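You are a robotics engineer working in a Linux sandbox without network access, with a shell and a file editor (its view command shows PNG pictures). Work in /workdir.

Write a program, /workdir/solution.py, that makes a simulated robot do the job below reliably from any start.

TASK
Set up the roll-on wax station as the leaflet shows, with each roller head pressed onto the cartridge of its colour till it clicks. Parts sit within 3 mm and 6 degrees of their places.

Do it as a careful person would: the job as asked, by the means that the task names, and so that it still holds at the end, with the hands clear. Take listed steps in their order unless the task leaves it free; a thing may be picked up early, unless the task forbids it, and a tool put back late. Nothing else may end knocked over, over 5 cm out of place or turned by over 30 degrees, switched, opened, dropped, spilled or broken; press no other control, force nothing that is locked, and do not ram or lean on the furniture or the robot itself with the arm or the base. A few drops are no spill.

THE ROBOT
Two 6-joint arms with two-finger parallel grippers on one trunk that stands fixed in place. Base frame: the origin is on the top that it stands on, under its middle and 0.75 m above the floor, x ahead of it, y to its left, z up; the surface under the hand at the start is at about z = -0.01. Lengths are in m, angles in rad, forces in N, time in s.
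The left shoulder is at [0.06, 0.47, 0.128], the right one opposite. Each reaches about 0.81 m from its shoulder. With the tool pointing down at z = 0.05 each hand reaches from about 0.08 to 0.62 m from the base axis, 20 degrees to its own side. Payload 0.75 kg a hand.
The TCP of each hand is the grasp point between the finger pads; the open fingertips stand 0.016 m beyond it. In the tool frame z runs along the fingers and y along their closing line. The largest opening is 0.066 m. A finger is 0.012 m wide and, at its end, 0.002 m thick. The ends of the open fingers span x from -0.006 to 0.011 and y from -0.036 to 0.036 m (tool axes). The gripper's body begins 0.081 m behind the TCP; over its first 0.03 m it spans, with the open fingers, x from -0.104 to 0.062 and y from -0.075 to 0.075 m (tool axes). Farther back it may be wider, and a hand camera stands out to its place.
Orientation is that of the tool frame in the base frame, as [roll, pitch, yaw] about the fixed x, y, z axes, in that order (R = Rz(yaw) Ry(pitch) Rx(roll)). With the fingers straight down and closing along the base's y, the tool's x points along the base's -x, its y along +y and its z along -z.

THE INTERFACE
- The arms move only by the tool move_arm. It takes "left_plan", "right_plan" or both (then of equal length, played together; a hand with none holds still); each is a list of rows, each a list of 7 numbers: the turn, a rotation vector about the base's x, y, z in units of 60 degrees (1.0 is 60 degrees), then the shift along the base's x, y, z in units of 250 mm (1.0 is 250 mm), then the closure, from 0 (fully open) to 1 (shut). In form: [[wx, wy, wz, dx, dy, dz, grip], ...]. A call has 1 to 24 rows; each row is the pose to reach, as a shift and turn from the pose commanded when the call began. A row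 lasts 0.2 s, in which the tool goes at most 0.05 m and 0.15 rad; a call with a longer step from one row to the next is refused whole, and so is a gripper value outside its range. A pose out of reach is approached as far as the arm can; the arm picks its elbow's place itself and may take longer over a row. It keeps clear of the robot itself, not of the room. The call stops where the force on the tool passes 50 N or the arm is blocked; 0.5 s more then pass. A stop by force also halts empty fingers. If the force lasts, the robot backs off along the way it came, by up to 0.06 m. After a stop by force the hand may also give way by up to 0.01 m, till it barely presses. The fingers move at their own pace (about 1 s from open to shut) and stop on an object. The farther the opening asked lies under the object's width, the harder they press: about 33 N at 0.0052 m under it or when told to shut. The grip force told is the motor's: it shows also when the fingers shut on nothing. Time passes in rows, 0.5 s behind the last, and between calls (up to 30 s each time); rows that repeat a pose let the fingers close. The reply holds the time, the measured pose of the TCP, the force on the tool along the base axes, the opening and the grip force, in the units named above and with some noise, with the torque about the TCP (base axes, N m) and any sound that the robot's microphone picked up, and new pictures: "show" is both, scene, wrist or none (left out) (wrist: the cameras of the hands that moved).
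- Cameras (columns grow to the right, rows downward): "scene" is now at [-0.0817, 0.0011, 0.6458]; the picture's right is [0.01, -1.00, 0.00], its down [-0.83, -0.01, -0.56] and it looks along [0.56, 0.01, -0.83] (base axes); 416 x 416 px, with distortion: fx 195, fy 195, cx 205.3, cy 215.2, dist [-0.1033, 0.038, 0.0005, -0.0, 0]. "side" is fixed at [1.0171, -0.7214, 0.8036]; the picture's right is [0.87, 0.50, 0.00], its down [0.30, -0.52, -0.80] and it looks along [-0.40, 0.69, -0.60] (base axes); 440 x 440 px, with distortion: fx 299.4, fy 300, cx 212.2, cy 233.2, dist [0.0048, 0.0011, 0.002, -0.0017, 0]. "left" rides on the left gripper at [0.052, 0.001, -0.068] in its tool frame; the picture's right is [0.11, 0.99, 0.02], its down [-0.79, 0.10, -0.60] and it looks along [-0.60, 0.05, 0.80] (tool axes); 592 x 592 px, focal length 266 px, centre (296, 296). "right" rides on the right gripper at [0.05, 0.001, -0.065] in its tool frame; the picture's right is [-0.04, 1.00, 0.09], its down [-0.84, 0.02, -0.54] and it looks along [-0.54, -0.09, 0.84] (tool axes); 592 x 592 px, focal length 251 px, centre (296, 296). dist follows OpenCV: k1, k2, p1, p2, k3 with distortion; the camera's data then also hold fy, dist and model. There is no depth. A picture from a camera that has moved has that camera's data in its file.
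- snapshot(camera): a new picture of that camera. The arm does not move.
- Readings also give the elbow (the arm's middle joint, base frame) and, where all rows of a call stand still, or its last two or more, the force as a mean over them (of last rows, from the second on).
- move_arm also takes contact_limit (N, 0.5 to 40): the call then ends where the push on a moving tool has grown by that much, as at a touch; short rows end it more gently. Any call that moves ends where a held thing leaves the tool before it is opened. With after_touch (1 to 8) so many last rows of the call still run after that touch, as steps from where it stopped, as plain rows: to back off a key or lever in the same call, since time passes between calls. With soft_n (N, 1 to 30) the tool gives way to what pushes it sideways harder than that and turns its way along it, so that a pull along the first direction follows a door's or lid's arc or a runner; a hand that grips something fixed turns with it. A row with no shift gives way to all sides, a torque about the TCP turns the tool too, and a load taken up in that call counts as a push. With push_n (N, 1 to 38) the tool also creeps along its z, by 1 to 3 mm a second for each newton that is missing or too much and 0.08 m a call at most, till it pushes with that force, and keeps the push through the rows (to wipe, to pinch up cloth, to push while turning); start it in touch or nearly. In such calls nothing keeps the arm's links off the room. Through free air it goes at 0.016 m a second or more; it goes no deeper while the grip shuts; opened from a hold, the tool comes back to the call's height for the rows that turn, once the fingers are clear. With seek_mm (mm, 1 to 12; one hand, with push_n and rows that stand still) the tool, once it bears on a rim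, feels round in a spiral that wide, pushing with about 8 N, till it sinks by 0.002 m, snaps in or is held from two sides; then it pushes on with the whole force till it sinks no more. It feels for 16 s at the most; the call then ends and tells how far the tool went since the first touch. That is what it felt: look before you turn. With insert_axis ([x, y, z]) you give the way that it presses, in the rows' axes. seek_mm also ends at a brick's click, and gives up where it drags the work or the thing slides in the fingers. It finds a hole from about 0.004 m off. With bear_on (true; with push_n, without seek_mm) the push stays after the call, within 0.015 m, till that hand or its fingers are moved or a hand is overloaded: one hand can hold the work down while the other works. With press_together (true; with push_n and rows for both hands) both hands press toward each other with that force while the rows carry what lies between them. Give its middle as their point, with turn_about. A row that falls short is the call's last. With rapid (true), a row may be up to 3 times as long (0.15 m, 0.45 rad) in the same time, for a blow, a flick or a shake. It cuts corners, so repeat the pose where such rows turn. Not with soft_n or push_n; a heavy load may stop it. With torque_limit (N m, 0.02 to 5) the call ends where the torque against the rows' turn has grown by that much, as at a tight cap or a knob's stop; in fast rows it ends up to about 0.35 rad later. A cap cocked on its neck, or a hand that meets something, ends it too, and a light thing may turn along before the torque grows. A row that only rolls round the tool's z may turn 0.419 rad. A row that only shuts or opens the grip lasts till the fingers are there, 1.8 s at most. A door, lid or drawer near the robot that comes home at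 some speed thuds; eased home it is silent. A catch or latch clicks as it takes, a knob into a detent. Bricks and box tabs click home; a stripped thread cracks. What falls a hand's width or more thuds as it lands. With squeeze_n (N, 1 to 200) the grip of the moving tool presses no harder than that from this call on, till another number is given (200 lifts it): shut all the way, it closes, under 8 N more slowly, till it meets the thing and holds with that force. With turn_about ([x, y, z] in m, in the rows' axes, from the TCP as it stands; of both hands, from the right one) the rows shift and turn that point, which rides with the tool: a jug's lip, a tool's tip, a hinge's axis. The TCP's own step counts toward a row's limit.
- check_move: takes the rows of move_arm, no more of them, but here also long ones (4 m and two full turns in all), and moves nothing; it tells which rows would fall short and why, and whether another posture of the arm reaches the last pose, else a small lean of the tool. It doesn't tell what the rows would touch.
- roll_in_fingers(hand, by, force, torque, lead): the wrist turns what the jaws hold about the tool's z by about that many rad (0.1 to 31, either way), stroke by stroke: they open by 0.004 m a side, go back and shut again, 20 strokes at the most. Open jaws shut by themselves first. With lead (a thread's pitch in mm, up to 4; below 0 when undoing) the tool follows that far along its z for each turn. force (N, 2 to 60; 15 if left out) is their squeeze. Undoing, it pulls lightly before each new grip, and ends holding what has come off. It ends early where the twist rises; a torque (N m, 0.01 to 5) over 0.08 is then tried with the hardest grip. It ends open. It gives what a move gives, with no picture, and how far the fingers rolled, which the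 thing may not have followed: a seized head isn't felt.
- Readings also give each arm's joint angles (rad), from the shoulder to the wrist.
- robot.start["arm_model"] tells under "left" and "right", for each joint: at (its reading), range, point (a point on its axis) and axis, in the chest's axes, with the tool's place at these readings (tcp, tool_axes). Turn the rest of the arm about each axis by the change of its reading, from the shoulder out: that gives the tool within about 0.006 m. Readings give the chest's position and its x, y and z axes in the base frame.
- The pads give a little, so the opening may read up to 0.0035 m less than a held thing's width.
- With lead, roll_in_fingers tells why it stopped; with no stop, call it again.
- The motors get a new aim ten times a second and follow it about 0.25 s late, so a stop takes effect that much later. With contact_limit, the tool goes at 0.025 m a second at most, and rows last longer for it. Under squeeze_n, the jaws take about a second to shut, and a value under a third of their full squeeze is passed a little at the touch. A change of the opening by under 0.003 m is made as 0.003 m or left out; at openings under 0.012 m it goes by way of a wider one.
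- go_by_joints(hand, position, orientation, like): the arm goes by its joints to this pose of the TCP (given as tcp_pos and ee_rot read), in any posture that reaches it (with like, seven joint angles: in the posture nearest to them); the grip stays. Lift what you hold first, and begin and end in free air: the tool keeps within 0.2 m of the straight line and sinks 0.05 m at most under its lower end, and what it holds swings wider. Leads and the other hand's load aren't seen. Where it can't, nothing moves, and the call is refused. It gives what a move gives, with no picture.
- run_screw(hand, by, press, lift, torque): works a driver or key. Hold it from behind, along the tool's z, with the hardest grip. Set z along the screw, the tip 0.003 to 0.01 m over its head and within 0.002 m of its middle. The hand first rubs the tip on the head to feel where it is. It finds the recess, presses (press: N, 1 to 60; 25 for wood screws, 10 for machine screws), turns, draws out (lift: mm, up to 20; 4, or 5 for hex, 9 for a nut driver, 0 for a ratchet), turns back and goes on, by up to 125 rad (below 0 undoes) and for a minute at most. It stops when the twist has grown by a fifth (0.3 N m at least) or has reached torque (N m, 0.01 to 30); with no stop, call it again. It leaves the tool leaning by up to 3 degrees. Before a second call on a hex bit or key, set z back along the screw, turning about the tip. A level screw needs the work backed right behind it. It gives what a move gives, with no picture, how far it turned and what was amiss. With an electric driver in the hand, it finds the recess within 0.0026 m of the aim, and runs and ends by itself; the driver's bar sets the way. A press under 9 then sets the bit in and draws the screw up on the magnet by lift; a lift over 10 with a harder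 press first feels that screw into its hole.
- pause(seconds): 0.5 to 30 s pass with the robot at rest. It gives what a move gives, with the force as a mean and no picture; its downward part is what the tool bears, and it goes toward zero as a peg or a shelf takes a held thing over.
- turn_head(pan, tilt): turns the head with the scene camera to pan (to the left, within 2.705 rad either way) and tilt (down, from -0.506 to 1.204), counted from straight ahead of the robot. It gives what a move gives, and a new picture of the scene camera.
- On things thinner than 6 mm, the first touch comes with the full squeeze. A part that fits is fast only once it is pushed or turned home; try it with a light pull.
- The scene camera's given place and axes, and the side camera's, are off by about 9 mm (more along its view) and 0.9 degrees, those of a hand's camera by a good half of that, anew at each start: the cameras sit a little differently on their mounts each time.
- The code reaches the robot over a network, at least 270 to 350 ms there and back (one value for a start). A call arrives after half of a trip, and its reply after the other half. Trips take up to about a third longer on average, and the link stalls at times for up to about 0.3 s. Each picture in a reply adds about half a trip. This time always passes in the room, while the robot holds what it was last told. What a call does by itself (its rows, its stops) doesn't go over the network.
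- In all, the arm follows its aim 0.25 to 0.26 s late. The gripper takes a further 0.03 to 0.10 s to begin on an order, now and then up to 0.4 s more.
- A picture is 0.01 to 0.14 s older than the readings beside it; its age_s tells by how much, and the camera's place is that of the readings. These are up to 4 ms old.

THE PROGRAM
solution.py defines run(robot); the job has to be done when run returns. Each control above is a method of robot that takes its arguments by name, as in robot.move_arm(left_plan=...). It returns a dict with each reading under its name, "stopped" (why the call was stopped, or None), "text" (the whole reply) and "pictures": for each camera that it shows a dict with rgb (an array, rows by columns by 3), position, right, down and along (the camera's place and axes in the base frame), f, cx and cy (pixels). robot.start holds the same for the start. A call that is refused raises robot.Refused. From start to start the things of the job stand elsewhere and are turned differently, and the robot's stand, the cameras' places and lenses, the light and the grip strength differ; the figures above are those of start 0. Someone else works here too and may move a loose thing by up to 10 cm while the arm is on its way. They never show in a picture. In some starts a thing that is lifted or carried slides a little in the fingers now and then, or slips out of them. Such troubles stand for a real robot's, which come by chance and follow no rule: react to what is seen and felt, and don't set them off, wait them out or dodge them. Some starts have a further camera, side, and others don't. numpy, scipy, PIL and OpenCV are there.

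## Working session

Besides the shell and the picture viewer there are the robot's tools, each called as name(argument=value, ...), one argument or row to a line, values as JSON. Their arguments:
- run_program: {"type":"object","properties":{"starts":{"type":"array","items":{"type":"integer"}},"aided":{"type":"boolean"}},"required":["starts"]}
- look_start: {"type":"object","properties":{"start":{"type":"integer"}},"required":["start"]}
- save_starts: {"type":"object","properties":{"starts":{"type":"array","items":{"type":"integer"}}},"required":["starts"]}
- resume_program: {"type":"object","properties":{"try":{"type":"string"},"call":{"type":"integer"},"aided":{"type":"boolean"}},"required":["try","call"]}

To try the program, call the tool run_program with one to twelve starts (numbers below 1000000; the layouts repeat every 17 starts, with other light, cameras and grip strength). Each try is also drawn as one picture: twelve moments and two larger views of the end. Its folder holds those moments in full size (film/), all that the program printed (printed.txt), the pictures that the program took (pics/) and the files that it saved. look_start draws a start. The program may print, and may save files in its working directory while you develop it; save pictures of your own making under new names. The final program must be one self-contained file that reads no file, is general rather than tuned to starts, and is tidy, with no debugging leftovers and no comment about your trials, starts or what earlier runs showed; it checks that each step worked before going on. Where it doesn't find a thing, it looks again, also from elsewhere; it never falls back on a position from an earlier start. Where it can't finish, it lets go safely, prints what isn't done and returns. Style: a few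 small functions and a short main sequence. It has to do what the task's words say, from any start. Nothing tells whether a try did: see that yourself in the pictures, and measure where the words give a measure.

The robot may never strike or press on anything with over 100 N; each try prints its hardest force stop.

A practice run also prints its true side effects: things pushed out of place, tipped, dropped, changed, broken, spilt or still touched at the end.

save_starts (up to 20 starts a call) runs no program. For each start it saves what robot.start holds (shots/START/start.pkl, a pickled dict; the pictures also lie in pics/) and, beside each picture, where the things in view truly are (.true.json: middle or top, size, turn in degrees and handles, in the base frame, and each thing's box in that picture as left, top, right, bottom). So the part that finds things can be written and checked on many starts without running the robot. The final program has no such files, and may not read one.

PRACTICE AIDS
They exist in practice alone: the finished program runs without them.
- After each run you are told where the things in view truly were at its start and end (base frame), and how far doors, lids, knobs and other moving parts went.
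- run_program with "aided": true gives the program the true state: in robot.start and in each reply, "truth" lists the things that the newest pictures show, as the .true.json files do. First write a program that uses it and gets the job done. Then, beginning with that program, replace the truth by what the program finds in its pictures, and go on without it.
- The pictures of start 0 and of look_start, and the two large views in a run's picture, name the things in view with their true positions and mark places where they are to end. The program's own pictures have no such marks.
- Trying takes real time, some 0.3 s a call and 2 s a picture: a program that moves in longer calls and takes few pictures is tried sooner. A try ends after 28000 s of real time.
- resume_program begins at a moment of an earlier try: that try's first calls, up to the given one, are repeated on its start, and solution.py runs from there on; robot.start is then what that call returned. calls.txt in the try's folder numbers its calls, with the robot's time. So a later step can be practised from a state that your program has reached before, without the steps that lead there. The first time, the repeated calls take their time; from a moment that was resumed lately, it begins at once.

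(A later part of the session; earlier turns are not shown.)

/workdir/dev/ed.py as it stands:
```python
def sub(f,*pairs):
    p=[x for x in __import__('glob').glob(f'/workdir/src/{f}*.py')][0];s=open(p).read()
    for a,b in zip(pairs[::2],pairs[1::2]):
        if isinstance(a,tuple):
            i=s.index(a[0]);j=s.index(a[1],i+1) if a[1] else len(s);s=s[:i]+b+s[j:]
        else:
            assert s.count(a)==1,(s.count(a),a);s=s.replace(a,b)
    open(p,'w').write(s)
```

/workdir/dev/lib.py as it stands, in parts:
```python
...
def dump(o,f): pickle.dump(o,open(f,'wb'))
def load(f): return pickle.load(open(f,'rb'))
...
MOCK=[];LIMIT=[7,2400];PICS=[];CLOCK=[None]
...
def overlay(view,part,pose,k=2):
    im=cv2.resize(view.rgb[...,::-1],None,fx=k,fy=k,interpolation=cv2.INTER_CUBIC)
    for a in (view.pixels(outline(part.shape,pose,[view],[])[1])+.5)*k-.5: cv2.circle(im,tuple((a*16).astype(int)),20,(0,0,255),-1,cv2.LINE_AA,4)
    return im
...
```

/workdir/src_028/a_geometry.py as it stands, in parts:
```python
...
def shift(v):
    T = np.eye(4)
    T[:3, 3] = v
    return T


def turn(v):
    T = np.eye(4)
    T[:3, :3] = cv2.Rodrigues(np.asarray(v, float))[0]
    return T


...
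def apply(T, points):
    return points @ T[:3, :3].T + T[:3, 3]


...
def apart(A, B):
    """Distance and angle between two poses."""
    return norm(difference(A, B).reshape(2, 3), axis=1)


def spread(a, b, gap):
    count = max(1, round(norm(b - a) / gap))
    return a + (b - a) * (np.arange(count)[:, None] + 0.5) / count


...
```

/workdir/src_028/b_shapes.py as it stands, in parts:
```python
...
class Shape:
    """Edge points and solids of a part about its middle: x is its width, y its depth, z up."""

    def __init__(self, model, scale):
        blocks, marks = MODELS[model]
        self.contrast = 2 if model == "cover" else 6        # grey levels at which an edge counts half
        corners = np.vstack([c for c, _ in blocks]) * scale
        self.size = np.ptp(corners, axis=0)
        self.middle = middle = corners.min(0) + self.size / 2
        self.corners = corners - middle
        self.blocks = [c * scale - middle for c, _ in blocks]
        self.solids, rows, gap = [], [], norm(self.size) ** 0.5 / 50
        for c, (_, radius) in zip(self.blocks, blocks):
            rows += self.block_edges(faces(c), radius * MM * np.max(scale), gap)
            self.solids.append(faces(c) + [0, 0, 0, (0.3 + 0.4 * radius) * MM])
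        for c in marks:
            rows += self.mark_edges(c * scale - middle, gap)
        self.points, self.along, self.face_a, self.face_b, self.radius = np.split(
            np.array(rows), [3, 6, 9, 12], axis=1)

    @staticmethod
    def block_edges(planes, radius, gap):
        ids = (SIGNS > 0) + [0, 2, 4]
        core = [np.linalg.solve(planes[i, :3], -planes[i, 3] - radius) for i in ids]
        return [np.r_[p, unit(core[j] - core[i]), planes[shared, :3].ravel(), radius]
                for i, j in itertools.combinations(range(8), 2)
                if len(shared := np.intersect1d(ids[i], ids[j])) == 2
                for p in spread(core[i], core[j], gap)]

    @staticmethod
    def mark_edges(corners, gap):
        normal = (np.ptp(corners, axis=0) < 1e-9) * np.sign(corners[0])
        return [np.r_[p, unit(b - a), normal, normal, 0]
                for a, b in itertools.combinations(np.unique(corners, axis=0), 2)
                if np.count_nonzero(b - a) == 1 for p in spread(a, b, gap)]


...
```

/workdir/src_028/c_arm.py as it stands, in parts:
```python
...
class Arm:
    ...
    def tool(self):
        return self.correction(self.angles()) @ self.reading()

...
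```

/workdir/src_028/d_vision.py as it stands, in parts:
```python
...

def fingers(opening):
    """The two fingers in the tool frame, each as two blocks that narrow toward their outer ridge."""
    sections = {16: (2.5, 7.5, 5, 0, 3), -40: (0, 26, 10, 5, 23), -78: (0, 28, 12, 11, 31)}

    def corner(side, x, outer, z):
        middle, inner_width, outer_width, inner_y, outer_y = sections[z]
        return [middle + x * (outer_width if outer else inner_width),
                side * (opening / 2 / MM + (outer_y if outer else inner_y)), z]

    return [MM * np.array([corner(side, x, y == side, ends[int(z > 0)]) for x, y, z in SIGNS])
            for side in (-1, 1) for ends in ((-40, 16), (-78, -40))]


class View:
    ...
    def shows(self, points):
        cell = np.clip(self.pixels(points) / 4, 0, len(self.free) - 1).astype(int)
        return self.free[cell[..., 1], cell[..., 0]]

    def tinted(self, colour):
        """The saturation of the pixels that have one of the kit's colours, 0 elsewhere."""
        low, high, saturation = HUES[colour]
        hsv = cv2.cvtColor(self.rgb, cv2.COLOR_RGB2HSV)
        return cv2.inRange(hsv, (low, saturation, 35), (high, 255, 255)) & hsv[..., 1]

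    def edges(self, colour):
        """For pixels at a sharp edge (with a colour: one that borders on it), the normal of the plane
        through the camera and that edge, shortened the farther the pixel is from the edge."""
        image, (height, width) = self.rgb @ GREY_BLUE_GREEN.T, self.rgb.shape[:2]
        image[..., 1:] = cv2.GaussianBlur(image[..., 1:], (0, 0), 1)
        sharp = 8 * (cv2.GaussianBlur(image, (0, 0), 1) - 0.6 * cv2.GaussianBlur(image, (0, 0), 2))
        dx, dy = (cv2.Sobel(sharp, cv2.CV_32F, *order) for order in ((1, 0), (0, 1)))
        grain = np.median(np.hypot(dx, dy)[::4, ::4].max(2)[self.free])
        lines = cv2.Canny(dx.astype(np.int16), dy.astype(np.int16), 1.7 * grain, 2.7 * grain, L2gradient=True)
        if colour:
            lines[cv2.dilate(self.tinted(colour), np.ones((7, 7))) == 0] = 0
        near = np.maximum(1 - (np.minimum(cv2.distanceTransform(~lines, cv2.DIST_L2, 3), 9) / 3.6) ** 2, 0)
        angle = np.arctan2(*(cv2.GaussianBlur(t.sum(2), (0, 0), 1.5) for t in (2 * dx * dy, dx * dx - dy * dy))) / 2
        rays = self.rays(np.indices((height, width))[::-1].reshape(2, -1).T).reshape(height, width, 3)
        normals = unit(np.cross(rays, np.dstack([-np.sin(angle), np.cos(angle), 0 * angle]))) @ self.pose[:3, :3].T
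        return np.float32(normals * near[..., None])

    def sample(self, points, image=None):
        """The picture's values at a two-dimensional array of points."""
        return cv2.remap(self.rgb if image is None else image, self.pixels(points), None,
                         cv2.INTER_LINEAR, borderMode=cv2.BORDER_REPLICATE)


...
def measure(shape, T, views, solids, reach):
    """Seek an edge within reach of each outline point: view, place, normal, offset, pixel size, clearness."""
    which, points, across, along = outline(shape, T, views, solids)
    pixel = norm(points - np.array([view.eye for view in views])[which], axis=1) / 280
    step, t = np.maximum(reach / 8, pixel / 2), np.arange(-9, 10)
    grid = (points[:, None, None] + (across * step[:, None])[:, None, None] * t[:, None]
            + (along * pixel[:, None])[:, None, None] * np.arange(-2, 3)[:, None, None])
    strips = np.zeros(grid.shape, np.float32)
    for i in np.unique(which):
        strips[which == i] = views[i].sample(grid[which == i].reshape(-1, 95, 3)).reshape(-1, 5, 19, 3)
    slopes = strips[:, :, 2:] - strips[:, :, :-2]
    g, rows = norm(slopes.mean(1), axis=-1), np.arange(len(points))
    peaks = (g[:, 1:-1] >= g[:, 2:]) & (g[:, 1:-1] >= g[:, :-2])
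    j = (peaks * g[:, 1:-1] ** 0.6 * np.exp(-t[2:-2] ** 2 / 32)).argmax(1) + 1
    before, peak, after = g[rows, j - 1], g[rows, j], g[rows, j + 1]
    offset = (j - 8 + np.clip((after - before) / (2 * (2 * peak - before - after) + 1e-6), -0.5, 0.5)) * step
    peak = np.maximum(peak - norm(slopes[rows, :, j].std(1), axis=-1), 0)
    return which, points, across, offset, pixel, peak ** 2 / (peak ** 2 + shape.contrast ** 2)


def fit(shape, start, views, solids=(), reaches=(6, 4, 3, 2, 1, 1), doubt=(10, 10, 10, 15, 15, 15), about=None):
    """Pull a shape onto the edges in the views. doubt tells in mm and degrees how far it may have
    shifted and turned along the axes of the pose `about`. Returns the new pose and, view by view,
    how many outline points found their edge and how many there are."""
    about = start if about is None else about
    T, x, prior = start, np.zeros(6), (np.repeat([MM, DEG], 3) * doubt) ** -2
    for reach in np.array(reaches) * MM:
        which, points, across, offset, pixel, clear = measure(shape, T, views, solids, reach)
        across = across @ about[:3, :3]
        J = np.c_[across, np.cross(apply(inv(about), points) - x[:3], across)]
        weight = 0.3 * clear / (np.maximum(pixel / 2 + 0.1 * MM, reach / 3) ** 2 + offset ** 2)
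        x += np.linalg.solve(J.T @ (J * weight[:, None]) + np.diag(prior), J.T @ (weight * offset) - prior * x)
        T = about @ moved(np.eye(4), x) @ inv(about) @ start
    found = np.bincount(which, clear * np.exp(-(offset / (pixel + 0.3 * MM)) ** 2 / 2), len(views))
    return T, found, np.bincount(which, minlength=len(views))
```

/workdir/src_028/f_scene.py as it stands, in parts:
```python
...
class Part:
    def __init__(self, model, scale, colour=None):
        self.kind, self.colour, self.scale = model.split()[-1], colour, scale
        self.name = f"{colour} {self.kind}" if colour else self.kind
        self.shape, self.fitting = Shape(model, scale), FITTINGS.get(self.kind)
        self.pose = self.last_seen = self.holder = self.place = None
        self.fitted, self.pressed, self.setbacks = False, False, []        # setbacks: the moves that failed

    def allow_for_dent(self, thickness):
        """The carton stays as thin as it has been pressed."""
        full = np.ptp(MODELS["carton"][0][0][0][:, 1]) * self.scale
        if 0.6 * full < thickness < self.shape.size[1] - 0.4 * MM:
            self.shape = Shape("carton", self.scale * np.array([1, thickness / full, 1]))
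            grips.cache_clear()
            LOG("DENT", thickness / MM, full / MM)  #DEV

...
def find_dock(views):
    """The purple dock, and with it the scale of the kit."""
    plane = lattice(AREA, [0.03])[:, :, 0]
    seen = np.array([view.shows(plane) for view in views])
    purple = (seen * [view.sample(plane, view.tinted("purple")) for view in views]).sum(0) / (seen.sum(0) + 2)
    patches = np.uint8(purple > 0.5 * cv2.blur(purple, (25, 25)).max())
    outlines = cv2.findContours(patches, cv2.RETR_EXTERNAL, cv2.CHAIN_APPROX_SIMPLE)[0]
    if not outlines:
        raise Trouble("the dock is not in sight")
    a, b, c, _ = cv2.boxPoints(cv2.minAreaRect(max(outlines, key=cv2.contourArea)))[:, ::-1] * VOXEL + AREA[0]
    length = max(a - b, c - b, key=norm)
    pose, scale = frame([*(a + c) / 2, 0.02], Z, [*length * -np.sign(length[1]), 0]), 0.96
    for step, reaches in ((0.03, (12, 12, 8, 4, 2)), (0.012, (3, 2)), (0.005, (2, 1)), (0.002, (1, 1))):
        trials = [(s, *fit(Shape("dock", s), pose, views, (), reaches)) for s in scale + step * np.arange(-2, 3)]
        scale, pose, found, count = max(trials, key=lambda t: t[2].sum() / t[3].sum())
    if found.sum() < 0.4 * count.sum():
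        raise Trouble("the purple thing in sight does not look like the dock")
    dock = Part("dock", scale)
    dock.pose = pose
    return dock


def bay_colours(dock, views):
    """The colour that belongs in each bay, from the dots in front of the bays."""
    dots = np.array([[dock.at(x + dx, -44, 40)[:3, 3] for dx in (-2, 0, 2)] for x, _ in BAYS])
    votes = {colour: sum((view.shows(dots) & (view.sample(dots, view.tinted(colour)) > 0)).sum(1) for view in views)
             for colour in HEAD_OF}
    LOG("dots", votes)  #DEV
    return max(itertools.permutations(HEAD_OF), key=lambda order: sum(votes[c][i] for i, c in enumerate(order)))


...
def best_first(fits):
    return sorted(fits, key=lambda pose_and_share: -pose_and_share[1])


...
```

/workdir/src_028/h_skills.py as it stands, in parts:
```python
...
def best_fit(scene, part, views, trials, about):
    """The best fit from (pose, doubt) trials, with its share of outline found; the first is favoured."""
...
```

```bash
cd /workdir && cat dev/ihtest.py dev/repic.py dev/mock.py; diff -r src src_028 && echo same
```

```text
import lib;from lib import *
MOCK.append(1)
S=[]
for r in ['019_start15','019_start21','019_start24']:
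    D=[load(f) for f in sorted(lib._g.glob(f'/workdir/runs/{r}/ih/*.pkl'))]
    for i,d in enumerate(D[:-1]):
        if not d['extra'] and D[i+1]['where']!='grasp': d['H']=D[i+1]['in_hand'];d['id']=(r[-2:],i);d['prev']=D[i-1];S.append(d)
def shape_of(d): return lib.Shape(HEAD_OF[d['colour']] if d['kind']=='head' else d['kind'],d['scale'])
def current(d,shape,H):
    class P: pass
    P.shape=shape;P.name='';P.opaque=lambda p:d['solids'];view=d['view']
    pose,pinch=view.tool@H,view.tool@shift(PINCH)
    slides=[pinch@shift([x,0,z])@turn(Y*angle)@inv(pinch) for x,z,angle in itertools.product((0,-0.007,0.007),(0,0.008,-.008),(0,-0.15,0.15))]
    trials=[(pose,(0.7,0.5,0.7,0.5,1,0.4))]+[(T@pose,(6,0.7,6,0.7,8,0.7)) for T in slides]
    return inv(view.tool)@best_fit(P,P,[view],trials,pinch)[0]
lib.LOG=lambda *a,**k:0
def test(f,name,reps=2):
    rng=np.random.default_rng(1);res={};bad=[];t=time.time()
    for d in S:
        sh=shape_of(d);foot=-sh.middle;down=-d['view'].tool[2,:3]*[1,0,1]
        for k in range(1+reps):
            sl=shift(down*rng.uniform(2,12)*MM+X*rng.normal(0,1.5*MM)+PINCH)@turn(Y*rng.normal(0,3*DEG))@shift(-PINCH) if k else np.eye(4)
            H=f(d,sh,inv(sl)@d['H']);e=(apply(inv(d['H'])@H,foot)-foot)/MM;a=apart(H,d['H'])[1]/DEG
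            res.setdefault((d['kind'],k>0),[]).append([abs(e[0]),abs(e[2]),a])
            if abs(e[0])>2 or abs(e[2])>3: bad.append((*d['id'],k))
    print(name,f'{time.time()-t:.0f}s')
    for kind in FITTINGS:
        print('  ',kind,*[f"| n{len(r)} med {np.median(r,0).round(1)} x>1.5:{(r[:,0]>1.5).sum()} z>2.5:{(r[:,1]>2.5).sum()} a>3:{(r[:,2]>3).sum()}" for r in (np.array(res[kind,k]) for k in (False,True))])
    return bad
if __name__=='__main__':
    src=open('/workdir/src/d_vision.py').read();o=src[src.index('def outline'):src.index('def measure')]
    if sys.argv[1]=='a': test(current,'current')
    else:
        o=o.replace('np.maximum(a, b) > 0.08','np.maximum(a, b) > 0.02').replace('(a * b < 0)','(np.minimum(a, b) < 0.3)')
        exec(o,lib.__dict__);test(current,'creases')
import lib,json;from lib import *
def view_of(arm,f):
    d=json.load(open(f));d['rgb']=cv2.imread(f[:-4]+'png')[...,::-1]
    T=np.eye(4);T[:3,:3]=Rotation.from_matrix(np.transpose([d[k] for k in('right','down','along')])).as_matrix();T[:3,3]=d['position']
    A=T@inv(moved(np.eye(4),np.median(arm.mounts,0)));s=arm.side;q=solve_joints(inv(shift(SHOULDERS[s]))@A);sg=np.take([-1 if s=='left' else 1,1],[0,1,1,0,1,0])
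    arm.reply={**arm.reply,s+'_tcp_pos':A[:3,3],s+'_ee_rot':Rotation.from_matrix(A[:3,:3]).as_euler('xyz'),s+'_joint angles':np.insert(q*sg,2,0),s+'_grip_width':.066}
    arm.ask=lambda *a,**k:{'pictures':{s:d}};return View(arm)
def views_before(sc,run,t,n):
    ts=[float(l.split()[1]) for l in open(f'/workdir/runs/{run}/calls.txt') if 'snapshot' in l]
    F=sorted([f for f in lib._g.glob(f'/workdir/runs/{run}/pics/*.json') if '/000_' not in f and 'true' not in f],key=lambda f:int(f.split('/')[-1].split('_')[0]));assert len(F)==len(ts)
    k=np.searchsorted(ts,t);return [view_of(sc.arms['right' in f],f) for f in F[k-n:k]]
def state(run,t):
    f=max((float(f[:-4]) for f in os.listdir(f'/workdir/runs/{run}/st') if float(f[:-4])<t));sc=load(f'/workdir/runs/{run}/st/{f}.pkl')[0];upgrade(sc);return sc
if __name__=='__main__':
    MOCK.append(1);lib.LOG=lambda *a,**k:a[0]=='IN PLACE' and print(*a[1:],end=' ')
    for run in ['018_start13','018_start15','018_start14','018_start16','018_start24']:
        for l in open(f'/workdir/runs/{run}/log.txt'):
            if 'IN PLACE cover' in l or '1172 TROUBLE' in l:
                t=float(l.split()[0]);sc=state(run,t+9);V=views_before(sc,run,t+1.6,2);lib.look=lambda *a,**k:V
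                c=[p for p in sc.parts if p.name==('cover' if 'cover' in l else 'green head') and p.holder]
                if not c: continue
                p=min(c,key=lambda p:sum(norm(apply(inv(v.tool),p.home()[:3,3]+Z*.027)[1]) for v in V))
                print(run[-2:],t,'old',l.split()[-1],end=' ');print(in_place(sc,None,p))
import lib;from lib import *
MOCK.append(1);CAMERA=np.array([0.051,0,-0.067])
class R:
    Refused=ValueError
    def __init__(s,arms): s.arms={a.side:a for a in arms};s.start={**arms[0].reply,'time':0};s.r=dict(s.start);s.cmd={};s.q={a.side:a.angles() for a in arms}
    def to(s,side,T):
        q=solve_joints(inv(shift(SHOULDERS[side]))@T);assert not np.isnan(q).any()
        c=q-lag(q,np.zeros(6));w=lag(q,np.ones(6))-lag(q,np.zeros(6));s.q[side]=q=np.clip(s.q[side],c-w,c+w);s.cmd[side]=T;A=shift(SHOULDERS[side])@chain(q)[5]
        sg=np.take([-1 if side=='left' else 1,1],[0,1,1,0,1,0])
        s.r.update({side+'_tcp_pos':A[:3,3],side+'_ee_rot':Rotation.from_matrix(A[:3,:3]).as_euler('xyz'),side+'_joint angles':np.insert(q*sg,2,0),'stopped':None,'text':'left_click' if s.arms[side].effort.any() else ''})
    def floor(s,side):
        a=s.arms[side]
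        if a.held and a.held.holder:
            old=a.reply;a.reply=s.r;L=a.load();a.reply=old;H=a.held.home();d=(L-H)[:3,3]
            if norm(d[:2])<.03 and d[2]<0:
                c=s.cmd[side];q=a.joints(H@turn(Z*np.pi*(H[:3,0]@L[:3,0]<0))@inv(a.in_hand))-a.errors[:6];s.q[side]=q;s.to(side,shift(SHOULDERS[side])@chain(q+lag(q,np.zeros(6)))[5]);s.cmd[side]=c
    def go_by_joints(s,hand,position,orientation): s.to(hand,shift(position)@turn(Rotation.from_euler('xyz',orientation).as_rotvec()));return dict(s.r)
    def check_move(s,**k):
        side=list(k)[0][:-5];s.r['time']+=.35
        P=[moved(s.cmd[side],np.r_[r[3:6]*.25,r[:3]*60*DEG]) for r in np.array(k[side+'_plan'])]
        return {'text':'body' if min(norm(apply(T,np.array([-.01,0,-.06]))-SHOULDERS[side]+Z*.108) for T in P)<.18 else ''}
    def move_arm(s,**k):
        side='left' if 'left_plan' in k else 'right';T=s.cmd[side];P=np.array(k[side+'_plan']);assert len(P)<=24 and 0<=P[0,6]<=1
        for r in P: N=moved(T,np.r_[r[3:6]*.25,r[:3]*60*DEG]);assert all(apart(s.cmd[side],N)<[.05,.15]);s.to(side,N)
        s.floor(side);s.r['time']+=0.9+0.2*len(P);s.r[side+'_grip_width']=W[0] if r[6]==1 else (1-r[6])*.066;return dict(s.r)
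W=[0];g=lib.grasp
def grasp(scene,part,arm,grip,*a): W[0]=grip.width;g(scene,part,arm,grip,*a)
lib.grasp=grasp
def vinit(s,arm):
    s.arm=arm;s.f=260;s.centre=np.array([295.5]*2);s.pose=arm.tool()@frame(CAMERA,np.array([-.57,0,.82]),Y);s.eye=s.pose[:3,3];s.tool=arm.tool();s.free=np.pad(np.ones((146,146),bool),1)
View.__init__=vinit
def mfit(shape,start,views,solids=(),*a,**k): return start,np.ones(len(views))*50,np.ones(len(views))*50
lib.fit=mfit
if __name__=='__main__':
  for s in sys.argv[1:]:
    os.makedirs(f'/tmp/m{s}',exist_ok=True);os.chdir(f'/tmp/m{s}');open('log.txt','w');t=time.time()
    sc=load(sorted(lib._g.glob(f'/workdir/runs/*_start{s}/scene.pkl'))[0]);fix(sc);upgrade(sc);r=R(sc.arms);CLOCK[0]=sc.arms
    for a in sc.arms: e=a.errors;a.__init__(r,a.side);a.errors=e;a.camera=CAMERA;a.jump(station(a,PARK))
    try: assemble(sc,leaflet_steps(sc,dict(zip(BAYS,HEAD_OF))));[park(sc,a) for a in sc.arms];res='ok'
    except Trouble as e: res=e
    L=[l.strip() for l in open('log.txt') if '=====' in l]
    print(s,res,f'cpu {time.time()-t:.0f} sim {r.r["time"]:.0f} moves {len(L)}',*['\n   '+l.split('===== ')[1] for l in L if 'relay' in l or float(l.split('cost ')[1].split()[0])>6.5][:8],flush=True)
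same
```

```bash
cd /workdir/dev && cat > ih2.py <<'E'
import lib;from lib import *
MOCK.append(1);lib.LOG=lambda *a,**k:0
S=[]
for r in ['019_start15','019_start21','019_start24']:
    D=[load(f) for f in sorted(lib._g.glob(f'/workdir/runs/{r}/ih/*.pkl'))]
    for i,d in enumerate(D[:-1]):
        if not d['extra'] and D[i+1]['where']!='grasp': d['H']=D[i+1]['in_hand'];d['id']=(r[-2:],i);S.append(d)
_sp=lib.spread
@functools.cache
def shape_(m,s,least):
    def sp(a,b,gap):
        L=norm(b-a);return _sp(a,b,min(gap,max(L/least,.002)))
    lib.spread=sp;r=lib.Shape(m,s);lib.spread=_sp;return r
def shape_of(d,least=1): return shape_(HEAD_OF[d['colour']] if d['kind']=='head' else d['kind'],d['scale'],least)
def current(d,H):
    class P: pass
    P.shape=shape_of(d);P.name='';P.opaque=lambda p:d['solids'];view=d['view']
    expected,pinch=view.tool@H,view.tool@shift(PINCH)
    for angles in ((0, -9, 9), range(-45, 46, 9)):
        slides = [pinch @ shift([x, 0, z]) @ turn(Y * angle * DEG) @ inv(pinch) @ expected for x, z, angle in itertools.product((0, -0.007, 0.007), (0, 0.008, -0.008), angles)]
        trials = [(expected, (0.7, 0.5, 0.7, 0.5, 1, 0.4))] + [(T, (6, 0.7, 6, 0.7, 8, 0.7)) for T in slides]
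        pose, share = best_fit(P,P,[view],trials,pinch)
        if share > ENOUGH: break
    return inv(view.tool)@pose
def new(d,H,least=7,base=.4,bonus=3,N=(40,40),pen=.1):
    shape,view,solids=shape_of(d,least),d['view'],d['solids']
    expected,pinch=view.tool@H,view.tool@shift(PINCH)
    def trial(T,doubt,reaches):
        T,found,count=fit(shape,T,[view],solids,reaches,doubt,pinch)
        slip=apart(pinch,T@inv(expected)@pinch)/[MM,DEG]
        return T,found[0]-base*count[0]-pen*norm(slip),found[0]/(count[0]+5)
    T,s,sh=trial(expected,(0.7,0.5,0.7,0.5,1,0.4),(3,2,1,1));fits=[(T,s+bonus,sh)]
    for k,n in enumerate(N):
        centres=[expected] if k==0 else [f[0] for f in best_first(fits)[:4]]
        for j in range(n):
            x,z,a=random.normal(0,1,3)*random.choice([.5,1,1.6])*[5*MM,9*MM,10*DEG]
            fits.append(trial(pinch@shift([x,0,z])@turn(Y*a)@inv(pinch)@centres[j%len(centres)],(6,.4,6,.4,8,.4),(8,6,4,3,2,1,1)))
    return inv(view.tool)@best_first(fits)[0][0]
def test(f,name,**kw):
    rng=np.random.default_rng(1);res={};bad=[];t=time.time();n=0
    for d in S:
        sh=shape_of(d);foot=-sh.middle;down=-d['view'].tool[2,:3]*[1,0,1]
        for k in range(3):
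            a,b,c=rng.uniform(-1,1),rng.normal(),rng.normal()
            sl=shift(down*a*[0,10,20][k]*MM+X*b*k*1.5*MM+PINCH)@turn(Y*c*[0,3,12][k]*DEG)@shift(-PINCH)
            H=f(d,inv(sl)@d['H'],**kw);e=(apply(inv(d['H'])@H,foot)-foot)/MM;a=apart(H,d['H'])[1]/DEG;n+=1
            res.setdefault((d['kind'],k),[]).append([abs(e[0]),abs(e[2]),a])
            if abs(e[0])>2 or abs(e[2])>3: bad.append((*d['id'],k))
    print(name,kw,f'{(time.time()-t)/n:.2f}s',*[f"\n  {kind} n{len(res[kind,0])} "+' '.join(f"| {np.median(r,0).round(1)} bad {((r[:,0]>1.5)|(r[:,1]>2.5)|(r[:,2]>3)).sum()}" for r in (np.array(res[kind,k]) for k in range(3))) for kind in FITTINGS],flush=True)
    return bad
if __name__=='__main__': test(eval(sys.argv[1]),sys.argv[1],**eval(f'dict({sys.argv[2]})'))
E
export OMP_NUM_THREADS=1; nproc; (python3 ih2.py current "" & python3 ih2.py new "" & wait)
```

```text
1
current {} 0.22s 
  carton n7 | [0.1 0.1 0.1] bad 0 | [0.1 0.2 0.2] bad 0 | [0.2 1.  0.4] bad 2 
  warmer n21 | [0.  0.  0.1] bad 0 | [0.  0.1 0.2] bad 0 | [0.1 0.1 0.3] bad 7 
  cartridge n19 | [0.  0.1 0.1] bad 0 | [0.1 0.2 0.4] bad 0 | [0.1 0.2 0.5] bad 3 
  head n30 | [0.  0.  0.1] bad 0 | [0.2 0.2 0.8] bad 4 | [0.3 0.4 1.3] bad 9 
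  cover n22 | [0.1 0.1 0.1] bad 0 | [0.3 0.4 0.9] bad 6 | [0.9 1.  1.6] bad 13
new {} 0.71s 
  carton n7 | [0.3 0.2 0.1] bad 0 | [0.2 0.2 0.2] bad 0 | [0.2 0.2 0.2] bad 0 
  warmer n21 | [0.  0.  0.1] bad 0 | [0.  0.1 0.2] bad 0 | [0.  0.1 0.2] bad 0 
  cartridge n19 | [0.  0.1 0.1] bad 0 | [0.1 0.2 0.4] bad 1 | [0.1 0.1 0.6] bad 2 
  head n30 | [0.  0.1 0.1] bad 2 | [0.2 0.2 0.4] bad 2 | [0.2 0.3 1.2] bad 6 
  cover n22 | [0.1 0.1 0.2] bad 4 | [0.2 0.4 0.3] bad 7 | [0.4 1.1 0.8] bad 10
```

```bash
cd /workdir/dev && cat > ih3.py <<'E'
from ih2 import *
import ih2
ims=[]
for d in S:
    if d['kind'] not in('head','cover','cartridge'): continue
    sh=shape_of(d,7);foot=-sh.middle;H=new(d,d['H'],bonus=2);e=(apply(inv(d['H'])@H,foot)-foot)/MM;a=apart(H,d['H'])[1]/DEG
    if abs(e[0])>1.5 or abs(e[2])>2.5 or a>3:
        v=d['view'];class_=type('P',(),dict(shape=sh))
        print(d['id'],d['kind'],d['where'],e,a,[tuple(np.round(np.ravel(fit(sh,v.tool@T,[v],d['solids'],(1,),(.01,)*6)[1:]))) for T in (d['H'],H)])
        ims.append(np.vstack([overlay(v,class_,v.tool@T)[250:850,440:740] for T in (d['H'],H)]))
cv2.imwrite('/workdir/v/m.png',np.hstack(ims[:6]))
E
OMP_NUM_THREADS=1 python3 ih3.py
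```

```text
('15', 46) head put_down [0.04 0.2  0.78] 3.9344989757436277 [(np.float64(62.0), np.float64(79.0)), (np.float64(71.0), np.float64(80.0))]
('15', 50) head put_down [-0.1  -2.95  1.38] 4.974738337006928 [(np.float64(54.0), np.float64(77.0)), (np.float64(64.0), np.float64(82.0))]
('15', 77) cover advance [ 2.38 -0.05 -1.16] 2.4125886082780026 [(np.float64(39.0), np.float64(51.0)), (np.float64(43.0), np.float64(51.0))]
('21', 69) cover advance [-0.11 -2.65 -0.82] 4.5689986948368135 [(np.float64(26.0), np.float64(31.0)), (np.float64(42.0), np.float64(54.0))]
('21', 70) cover put_down [ 0.27 -1.61 -0.51] 4.72920449929881 [(np.float64(22.0), np.float64(27.0)), (np.float64(34.0), np.float64(43.0))]
('21', 73) cover advance [ 0.37  0.84 -5.9 ] 0.3697042980401034 [(np.float64(37.0), np.float64(47.0)), (np.float64(46.0), np.float64(60.0))]
('21', 83) cover advance [-4.6   0.14 -4.37] 7.905649266160745 [(np.float64(17.0), np.float64(21.0)), (np.float64(31.0), np.float64(44.0))]
('21', 84) cover put_down [-4.93 -0.09  2.18] 7.724074224432429 [(np.float64(20.0), np.float64(25.0)), (np.float64(31.0), np.float64(39.0))]
```

View /workdir/v/m.png

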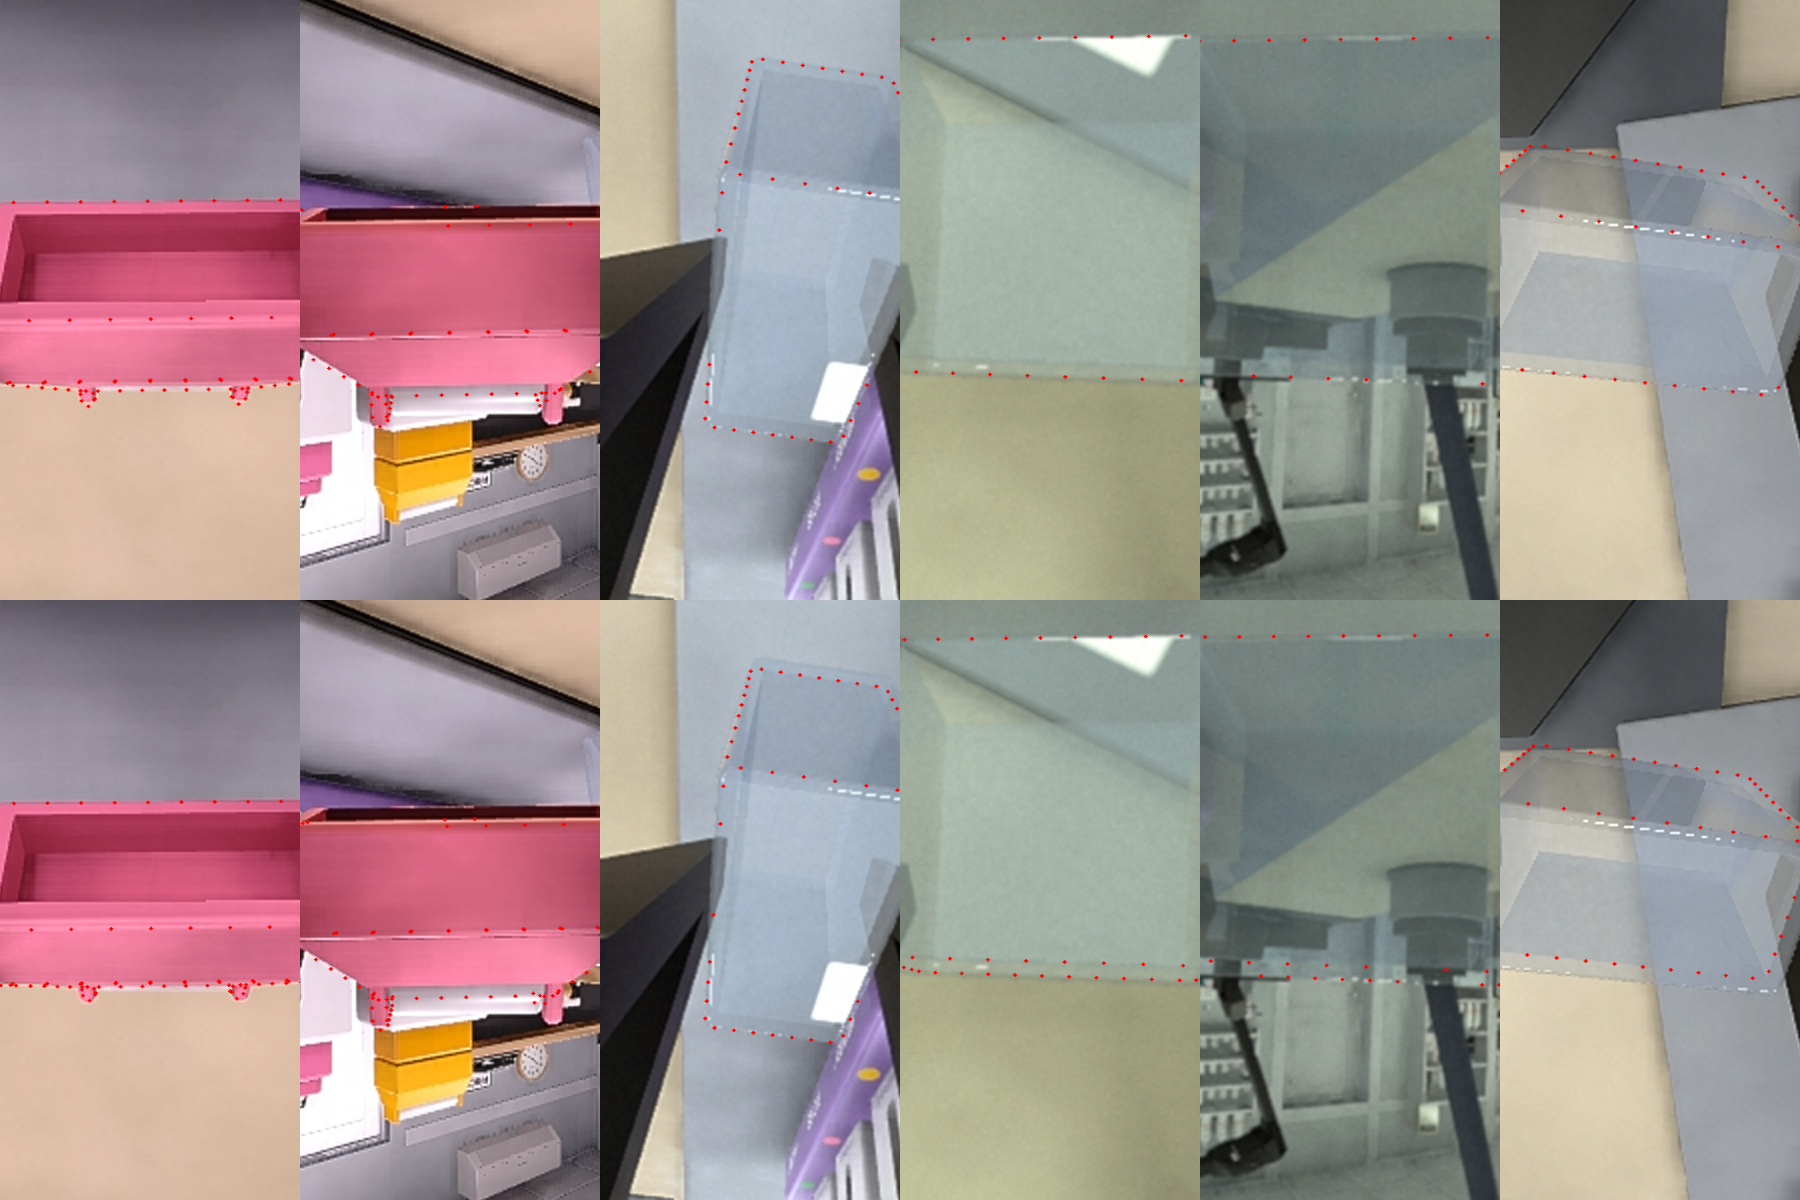

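```bash
cd /workdir/dev && cat > ih4.py <<'E'
from ih2 import *
def cands(d,H,least):
    shape,view,solids=shape_of(d,least),d['view'],d['solids']
    expected,pinch=view.tool@H,view.tool@shift(PINCH);foot=-shape.middle
    def trial(T,doubt,reaches):
        T,found,count=fit(shape,T,[view],solids,reaches,doubt,pinch)
        slip=apart(pinch,T@inv(expected)@pinch)/[MM,DEG];G=inv(view.tool)@T
        e=(apply(inv(d['H'])@G,foot)-foot)/MM
        return T,found[0]/(count[0]+5)-.002*norm(slip),[found[0],count[0],*slip,abs(e[0]),abs(e[2]),apart(G,d['H'])[1]/DEG]
    fits=[trial(expected,(0.7,0.5,0.7,0.5,1,0.4),(3,2,1,1))]
    for k,n in enumerate((50,24,24)):
        centres=[expected] if k==0 else [f[0] for f in best_first(fits)[:4]]
        for j in range(n):
            x,z,a=random.normal(0,1,3)*random.choice([.4,.8,1.5])*[5*MM,9*MM,10*DEG]*[1,.7,.5][k]
            fits.append(trial(pinch@shift([x,0,z])@turn(Y*a)@inv(pinch)@centres[j%len(centres)],(6,.4,6,.4,8,.4),(6,4,3,2,1,1)))
    return np.array([f[2] for f in fits])
if __name__=='__main__':
  for least in (7,):
    rng=np.random.default_rng(1);R=[]
    for d in S:
        down=-d['view'].tool[2,:3]*[1,0,1]
        for k in range(3):
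            a,b,c=rng.uniform(-1,1),rng.normal(),rng.normal()
            sl=shift(down*a*[0,10,20][k]*MM+X*b*k*1.5*MM+PINCH)@turn(Y*c*[0,3,12][k]*DEG)@shift(-PINCH)
            R.append((d['kind'],k,d['id'],abs(d['H'][1,1])>.7,cands(d,inv(sl)@d['H'],least)))
    dump(R,f'/tmp/ihc{least}.pkl')
E
cat > ih5.py <<'E'
import pickle,numpy as np,itertools,sys
R=pickle.load(open(f'/tmp/ihc{sys.argv[1]}.pkl','rb'));K=['carton','warmer','cartridge','head','cover']
bad=lambda r:(r[...,4]>1.5)|(r[...,5]>2.5)|(r[...,6]>3)
def ev(f):
    o=np.zeros((5,3),int)
    for kind,k,_,broad,c in R: o[K.index(kind),k]+=bad(c[f(c)])*(broad or kind not in('head','cover'))
    return o
print('n',ev(lambda c:0).tolist(),'oracle',ev(lambda c:bad(c).argmin()).tolist());out=[]
for add,bonus,pen in itertools.product((0,3,8,15),(.02,.04,.06,.09),(0,.001,.002,.004,.008)):
    o=ev(lambda c:(c[:,0]/(c[:,1]+add+1e-9)+bonus*(np.arange(len(c))==0)-pen*np.hypot(c[:,2],c[:,3])).argmax());out.append(((o@[6,2,1]).sum(),add,bonus,pen,o.tolist()))
for x in sorted(out)[:10]: print(x)
E
export OMP_NUM_THREADS=1; time python3 ih4.py && python3 ih5.py 7
```

```text
n [[0, 7, 7], [0, 19, 18], [0, 18, 19], [0, 20, 24], [0, 15, 18]] oracle [[0, 0, 0], [0, 1, 2], [0, 0, 1], [0, 0, 1], [0, 1, 3]]
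(np.int64(26), 3, 0.04, 0.008, [[0, 0, 1], [0, 1, 2], [0, 2, 1], [0, 0, 2], [0, 5, 4]])
(np.int64(26), 3, 0.06, 0.008, [[0, 0, 1], [0, 1, 2], [0, 2, 1], [0, 0, 2], [0, 5, 4]])
(np.int64(27), 8, 0.04, 0.008, [[0, 0, 1], [0, 1, 2], [0, 2, 1], [0, 0, 2], [0, 5, 5]])
(np.int64(27), 8, 0.06, 0.004, [[0, 0, 1], [0, 1, 2], [0, 2, 1], [0, 0, 1], [0, 5, 6]])
(np.int64(27), 8, 0.06, 0.008, [[0, 0, 1], [0, 1, 2], [0, 2, 1], [0, 0, 2], [0, 5, 5]])
(np.int64(27), 8, 0.09, 0.004, [[0, 0, 1], [0, 1, 2], [0, 2, 1], [0, 0, 1], [0, 5, 6]])
(np.int64(27), 15, 0.06, 0.001, [[0, 0, 1], [0, 1, 2], [0, 3, 1], [0, 0, 1], [0, 4, 6]])
(np.int64(28), 0, 0.04, 0.008, [[0, 0, 1], [0, 1, 2], [0, 2, 1], [0, 0, 4], [0, 5, 4]])
(np.int64(28), 0, 0.06, 0.008, [[0, 0, 1], [0, 1, 2], [0, 2, 1], [0, 0, 4], [0, 5, 4]])
(np.int64(28), 0, 0.09, 0.008, [[0, 0, 1], [0, 1, 2], [0, 2, 1], [0, 0, 4], [0, 5, 4]])
real	3m50.360s
user	3m18.649s
sys	0m0.288s
```

```bash
cd /workdir/dev && cat det.py detall.sh evneg.py evdrops2.py; ls /workdir/runs/*/survey.pkl | wc -l; ls /workdir/runs/028_start51/pics | grep true | head -3; ls /tmp/*.pkl /tmp/drops* /tmp/neg* 2>/dev/null | head -20
```

```text
from lib import *
import crops
NAME={'honey':'yellow','rose':'pink','aloe':'green','wide':'yellow','medium':'pink','narrow':'green'}
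def tname(t):
    w=t['name'].split();return (NAME[w[0]]+' ' if w[0] in NAME else '')+w[-1]
def compare(sc,tr,verbose=True):
    d=[t for t in tr if tname(t)=='dock'][0];G=shift(d['centre'])@inv(shift(sc.dock.pose[:3,3]));o=[]
    for p in sc.parts:
        if p.pose is None: o.append(f'{p.name} MISSING');continue
        T=G@p.pose;c=[t for t in tr if tname(t)==p.name]
        if not c: continue
        t=min(c,key=lambda t:norm(t['centre']-T[:3,3]));e=norm(t['centre']-T[:3,3])/MM;tl=np.arccos(T[2,2].clip(-1,1))/DEG-t['tilt']
        o.append(f'{p.kind[:2]}{getattr(p,"share",0)*100:.0f}/{getattr(p,"tries",0)}'+(f' [{p.name} {e:.0f}mm tilt {tl+t["tilt"]:.0f} vs {t["tilt"]}]' if e>6 or abs(tl)>3 else ''))
    return ' '.join(o)
if __name__=='__main__':
  for run in sys.argv[1:]:
    s=int(run.split('start')[1]);arms,views,M,_=load(f'/workdir/runs/{run}/survey.pkl');t=time.time();sc=Scene(arms,views,M);t1=time.time();tr=crops.truth(s);ims=[]
    sc.search(views);cv2.imwrite(f'/workdir/v/vol{s}.png',cv2.resize(sc.volume[::-1,::-1,4:].max((2,3)),None,fx=3,fy=3))
    print(s,f'{t1-t:.0f}s {time.time()-t1:.0f}s scale {sc.dock.scale:.3f}',compare(sc,tr),flush=True)
    sc.volume=None;dump(sc,f'/workdir/runs/{run}/scene.pkl')
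cd /workdir/dev; export OMP_NUM_THREADS=1; echo "$@" | xargs -n1 -P2 python3 det.py 2>&1
import lib;from lib import *
MOCK.append(1)
src=open('/workdir/src/d_vision.py').read();src=src[src.index('def measure'):src.index('def fit')]
V={'base':src,'c16':src.replace('+ 36','+ 16'),'c9':src.replace('+ 36','+ 9'),'c4':src.replace('+ 36','+ 4')}
for d,true,neg in load('/tmp/neg.pkl'):
    if d.endswith('pkl'): sc,views=load(d)
    else: sc=load(d+'/scene.pkl');views=load(d+'/survey.pkl')[1]
    p=[p for p in sc.parts if p.kind=='cover'][0];o=[];B=[faces(c) for c in sc.blocks()]+[faces(apply(T,p.shape.blocks[0])) for T in true]
    for k in sys.argv[1:]:
        exec(V[k],lib.__dict__)
        t=[sc.fit(p,T,views)[1] for T in true];n=[sc.fit(p,T,views) for T in neg];n=max(s for T,s in n if clearance(T[:3,3],B)>.008)
        o.append(f'{k} {min(t):.2f}/{n:.2f}')
    print(d[-12:],*o,flush=True)
import sys;sys.argv=sys.argv[:1]+['0']+sys.argv[1:]
from mkdrops import *
def odd(part,n=12000):
    core=part.shape.blocks[0];lo,hi=core.min(0),core.max(0);own=[faces(c) for c in part.shape.blocks]
    for _ in range(n):
        axis=(Y,-Y,X,-X)[rng.integers(4)];width=abs(axis)@part.shape.size
        along=turn(axis*rng.uniform(0,7))[:3,2];pinch=rng.uniform(lo+.005,hi-.005)*(1-abs(axis))
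        skew=rng.uniform(-1,1,3)*[40,0,15]*rng.random()*DEG
        tool=frame(pinch,along,np.cross(axis,along))@turn(skew)@shift(-PINCH+Y*rng.normal(0,.002))
        opening=min(width+rng.uniform(.007,.02)+norm(skew)*.02,FULLY_OPEN)
        if width<.0665 and (part.pose@tool)[2,2]<-.3 and clearance(apply(tool,hand_points(round(opening,3))),own).min()>(1*MM if width<.06 else -.0005):
            yield tool,round(opening,3),norm(skew)/DEG,norm(pinch)/MM
D=load('/tmp/drops1.pkl')+load('/tmp/drops2.pkl');left=[]
for i in load('/tmp/bad.pkl'):
    f,T=D[i];sc,p=get(f);p.pose=T;S=sc.obstacles(p);ok=[]
    G=list(odd(p));tools=T@np.array([g[0] for g in G]) if G else None
    for a in sc.arms if G else ():
        q=a.joints(np.stack([tools@shift(-Z*BACK_OFF*s) for s in(0,.4,1)]+[shift(Z*LIFT*s)@tools for s in(.4,1)],1))
        for k in np.flatnonzero(in_range(q).all(1)):
            if room(a,q[k],hand_points(G[k][1]),S).min()>MM: ok.append(G[k][2:])
    L=inv(sc.table)@T
    if ok: print(i,p.kind[:5],len(ok),np.round(min(ok,key=lambda g:g[0]+g[1]/3)),end='; ')
    else: left.append(i);print('\n NONE',i,p.kind,(L[:3,3]/MM).round(),L[2,:3])
dump(left,'/tmp/bad2.pkl')
39
/tmp/bad.pkl
/tmp/bad2.pkl
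/tmp/drops1.pkl
/tmp/drops1.pkl
/tmp/drops2.pkl
/tmp/drops2.pkl
/tmp/ihc7.pkl
/tmp/neg.pkl
/tmp/neg.pkl
```

save_starts(
  starts=[47,48,49,50,51,59],
)

```text
shots/47: start.pkl, pics/000_scene.true.json, pics/000_right.true.json, pics/000_left.true.json, pics/000_side.true.json
shots/48: start.pkl, pics/000_scene.true.json, pics/000_right.true.json, pics/000_left.true.json, pics/000_side.true.json
shots/49: start.pkl, pics/000_scene.true.json, pics/000_right.true.json, pics/000_left.true.json, pics/000_side.true.json
shots/50: start.pkl, pics/000_scene.true.json, pics/000_right.true.json, pics/000_left.true.json, pics/000_side.true.json
shots/51: start.pkl, pics/000_scene.true.json, pics/000_right.true.json, pics/000_left.true.json, pics/000_side.true.json
shots/59: start.pkl, pics/000_scene.true.json, pics/000_right.true.json, pics/000_left.true.json, pics/000_side.true.json
```

```bash
cd /workdir/dev && python3 - <<'E'
from ed import sub
sub('b_','''    def __init__(self, model, scale):
        blocks, marks = MODELS[model]
''','''    def __init__(self, model, scale, colour=None, per_edge=1):
        blocks, marks = MODELS[model]
        self.colour, self.per_edge = colour, per_edge
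''',
'''        self.solids, rows, gap = [], [], norm(self.size) ** 0.5 / 50
''','''        self.solids, rows = [], []
''',
'radius * MM * np.max(scale), gap)','radius * MM * np.max(scale))',
'self.mark_edges(c * scale - middle, gap)','self.mark_edges(c * scale - middle)',
'''    @staticmethod
    def block_edges(planes, radius, gap):''','''    def spread(self, a, b):
        gap = np.clip(norm(b - a) / self.per_edge, 2 * MM, norm(self.size) ** 0.5 / 50)
        count = max(1, round(norm(b - a) / gap))
        return a + (b - a) * (np.arange(count)[:, None] + 0.5) / count

    def block_edges(self, planes, radius):''',
'spread(core[i], core[j], gap)','self.spread(core[i], core[j])',
'''    @staticmethod
    def mark_edges(corners, gap):''','''    def mark_edges(self, corners):''',
'for p in spread(a, b, gap)','for p in self.spread(a, b)')
sub('a_',('def spread','SIGNS = '),'')
sub('d_','''def fingers(opening):''','''def tinted(rgb, colour, strictness=1.0):
    """The saturation of the pixels that have one of the kit's colours, 0 elsewhere."""
    low, high, saturation = HUES[colour]
    hsv = cv2.cvtColor(np.uint8(rgb), cv2.COLOR_RGB2HSV)
    return cv2.inRange(hsv, (low, int(saturation * strictness), 35), (high, 255, 255)) & hsv[..., 1]


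def fingers(opening):''',
('    def tinted(self','    def edges'),'',
'self.tinted(colour)','tinted(self.rgb, colour)',
'''offset, pixel size, clearness."""''','''offset, pixel size, clearness,
    and how much the point counts, which is little where the picture is bleached white."""''',
'''    return which, points, across, offset, pixel, peak ** 2 / (peak ** 2 + shape.contrast ** 2)
''','''    clear, profiles = peak ** 2 / (peak ** 2 + shape.contrast ** 2), strips.mean(1)
    if shape.colour and len(points):
        clear *= np.where(tinted(profiles, shape.colour, 0.5).any(1), 1, 0.2)
    bleached = profiles[:, 4:-4].min((1, 2)) > 240
    return which, points, across, offset, pixel, clear, np.where(bleached, np.maximum(clear, 0.2), 1)
''',
'pixel, clear = measure','pixel, clear, counts = measure',
'np.bincount(which, minlength=len(views))','np.bincount(which, counts, len(views))')
sub('f_','view.tinted("purple")','tinted(view.rgb, "purple")',
'''    votes = {colour: sum((view.shows(dots) & (view.sample(dots, view.tinted(colour)) > 0)).sum(1) for view in views)
             for colour in HEAD_OF}''','''    votes = {colour: sum((view.shows(dots) & (tinted(view.sample(dots), colour) > 0)).sum(1) for view in views)
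             for colour in HEAD_OF}''',
'''        self.shape, self.fitting = Shape(model, scale), FITTINGS.get(self.kind)
''','''        self.shape, self.close_up = Shape(model, scale, colour), Shape(model, scale, colour, 7)
        self.fitting = FITTINGS.get(self.kind)
''',
'''            self.shape = Shape("carton", self.scale * np.array([1, thickness / full, 1]))
''','''            scale = self.scale * np.array([1, thickness / full, 1])
            self.shape, self.close_up = Shape("carton", scale), Shape("carton", scale, None, 7)
''')
E
grep -n "spread\|tinted" ../src/*.py | cut -c1-140; sed -i 's/;dump(sc,f.\/workdir\/runs\/{run}\/scene.pkl.)//' det.py; tail -2 det.py; export OMP_NUM_THREADS=1; python3 det.py 028_start51 028_start47 028_start49
```

```text
../src/b_shapes.py:24:    def spread(self, a, b):
../src/b_shapes.py:35:                for p in self.spread(core[i], core[j])]
../src/b_shapes.py:41:                if np.count_nonzero(b - a) == 1 for p in self.spread(a, b)]
../src/d_vision.py:9:def tinted(rgb, colour, strictness=1.0):
../src/d_vision.py:76:            lines[cv2.dilate(tinted(self.rgb, colour), np.ones((7, 7))) == 0] = 0
../src/d_vision.py:125:        clear *= np.where(tinted(profiles, shape.colour, 0.5).any(1), 1, 0.2)
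../src/f_scene.py:97:    purple = (seen * [view.sample(plane, tinted(view.rgb, "purple")) for view in views]).sum(0) / (seen.sum(0) + 2)
../src/f_scene.py:118:    votes = {colour: sum((view.shows(dots) & (tinted(view.sample(dots), colour) > 0)).sum(1) for view in views)
    print(s,f'{t1-t:.0f}s {time.time()-t1:.0f}s scale {sc.dock.scale:.3f}',compare(sc,tr),flush=True)
    sc.volume=None
51 1s 58s scale 0.948 ca86/72 he68/72 [yellow head 3mm tilt 106 vs 109] ca69/72 he70/72 ca80/72 he75/72 wa75/30 wa67/30 wa66/30 ca64/30 co80/30 co74/30 co62/30
47 1s 61s scale 0.963 ca77/72 [yellow cartridge 7mm tilt 0 vs 0] he66/72 [yellow head 8mm tilt 107 vs 109] ca65/72 he64/72 [pink head 6mm tilt 0 vs 0] ca73/72 [green cartridge 7mm tilt 1 vs 0] he68/72 wa79/30 wa79/30 wa76/30 [warmer 6mm tilt 0 vs 0] ca75/30 co73/30 co73/30 co71/30
49 1s 63s scale 0.925 ca87/72 he76/72 ca80/72 he70/72 ca83/72 he77/72 wa83/30 wa82/30 wa79/30 ca80/30 co79/30 co77/30 co77/30
```

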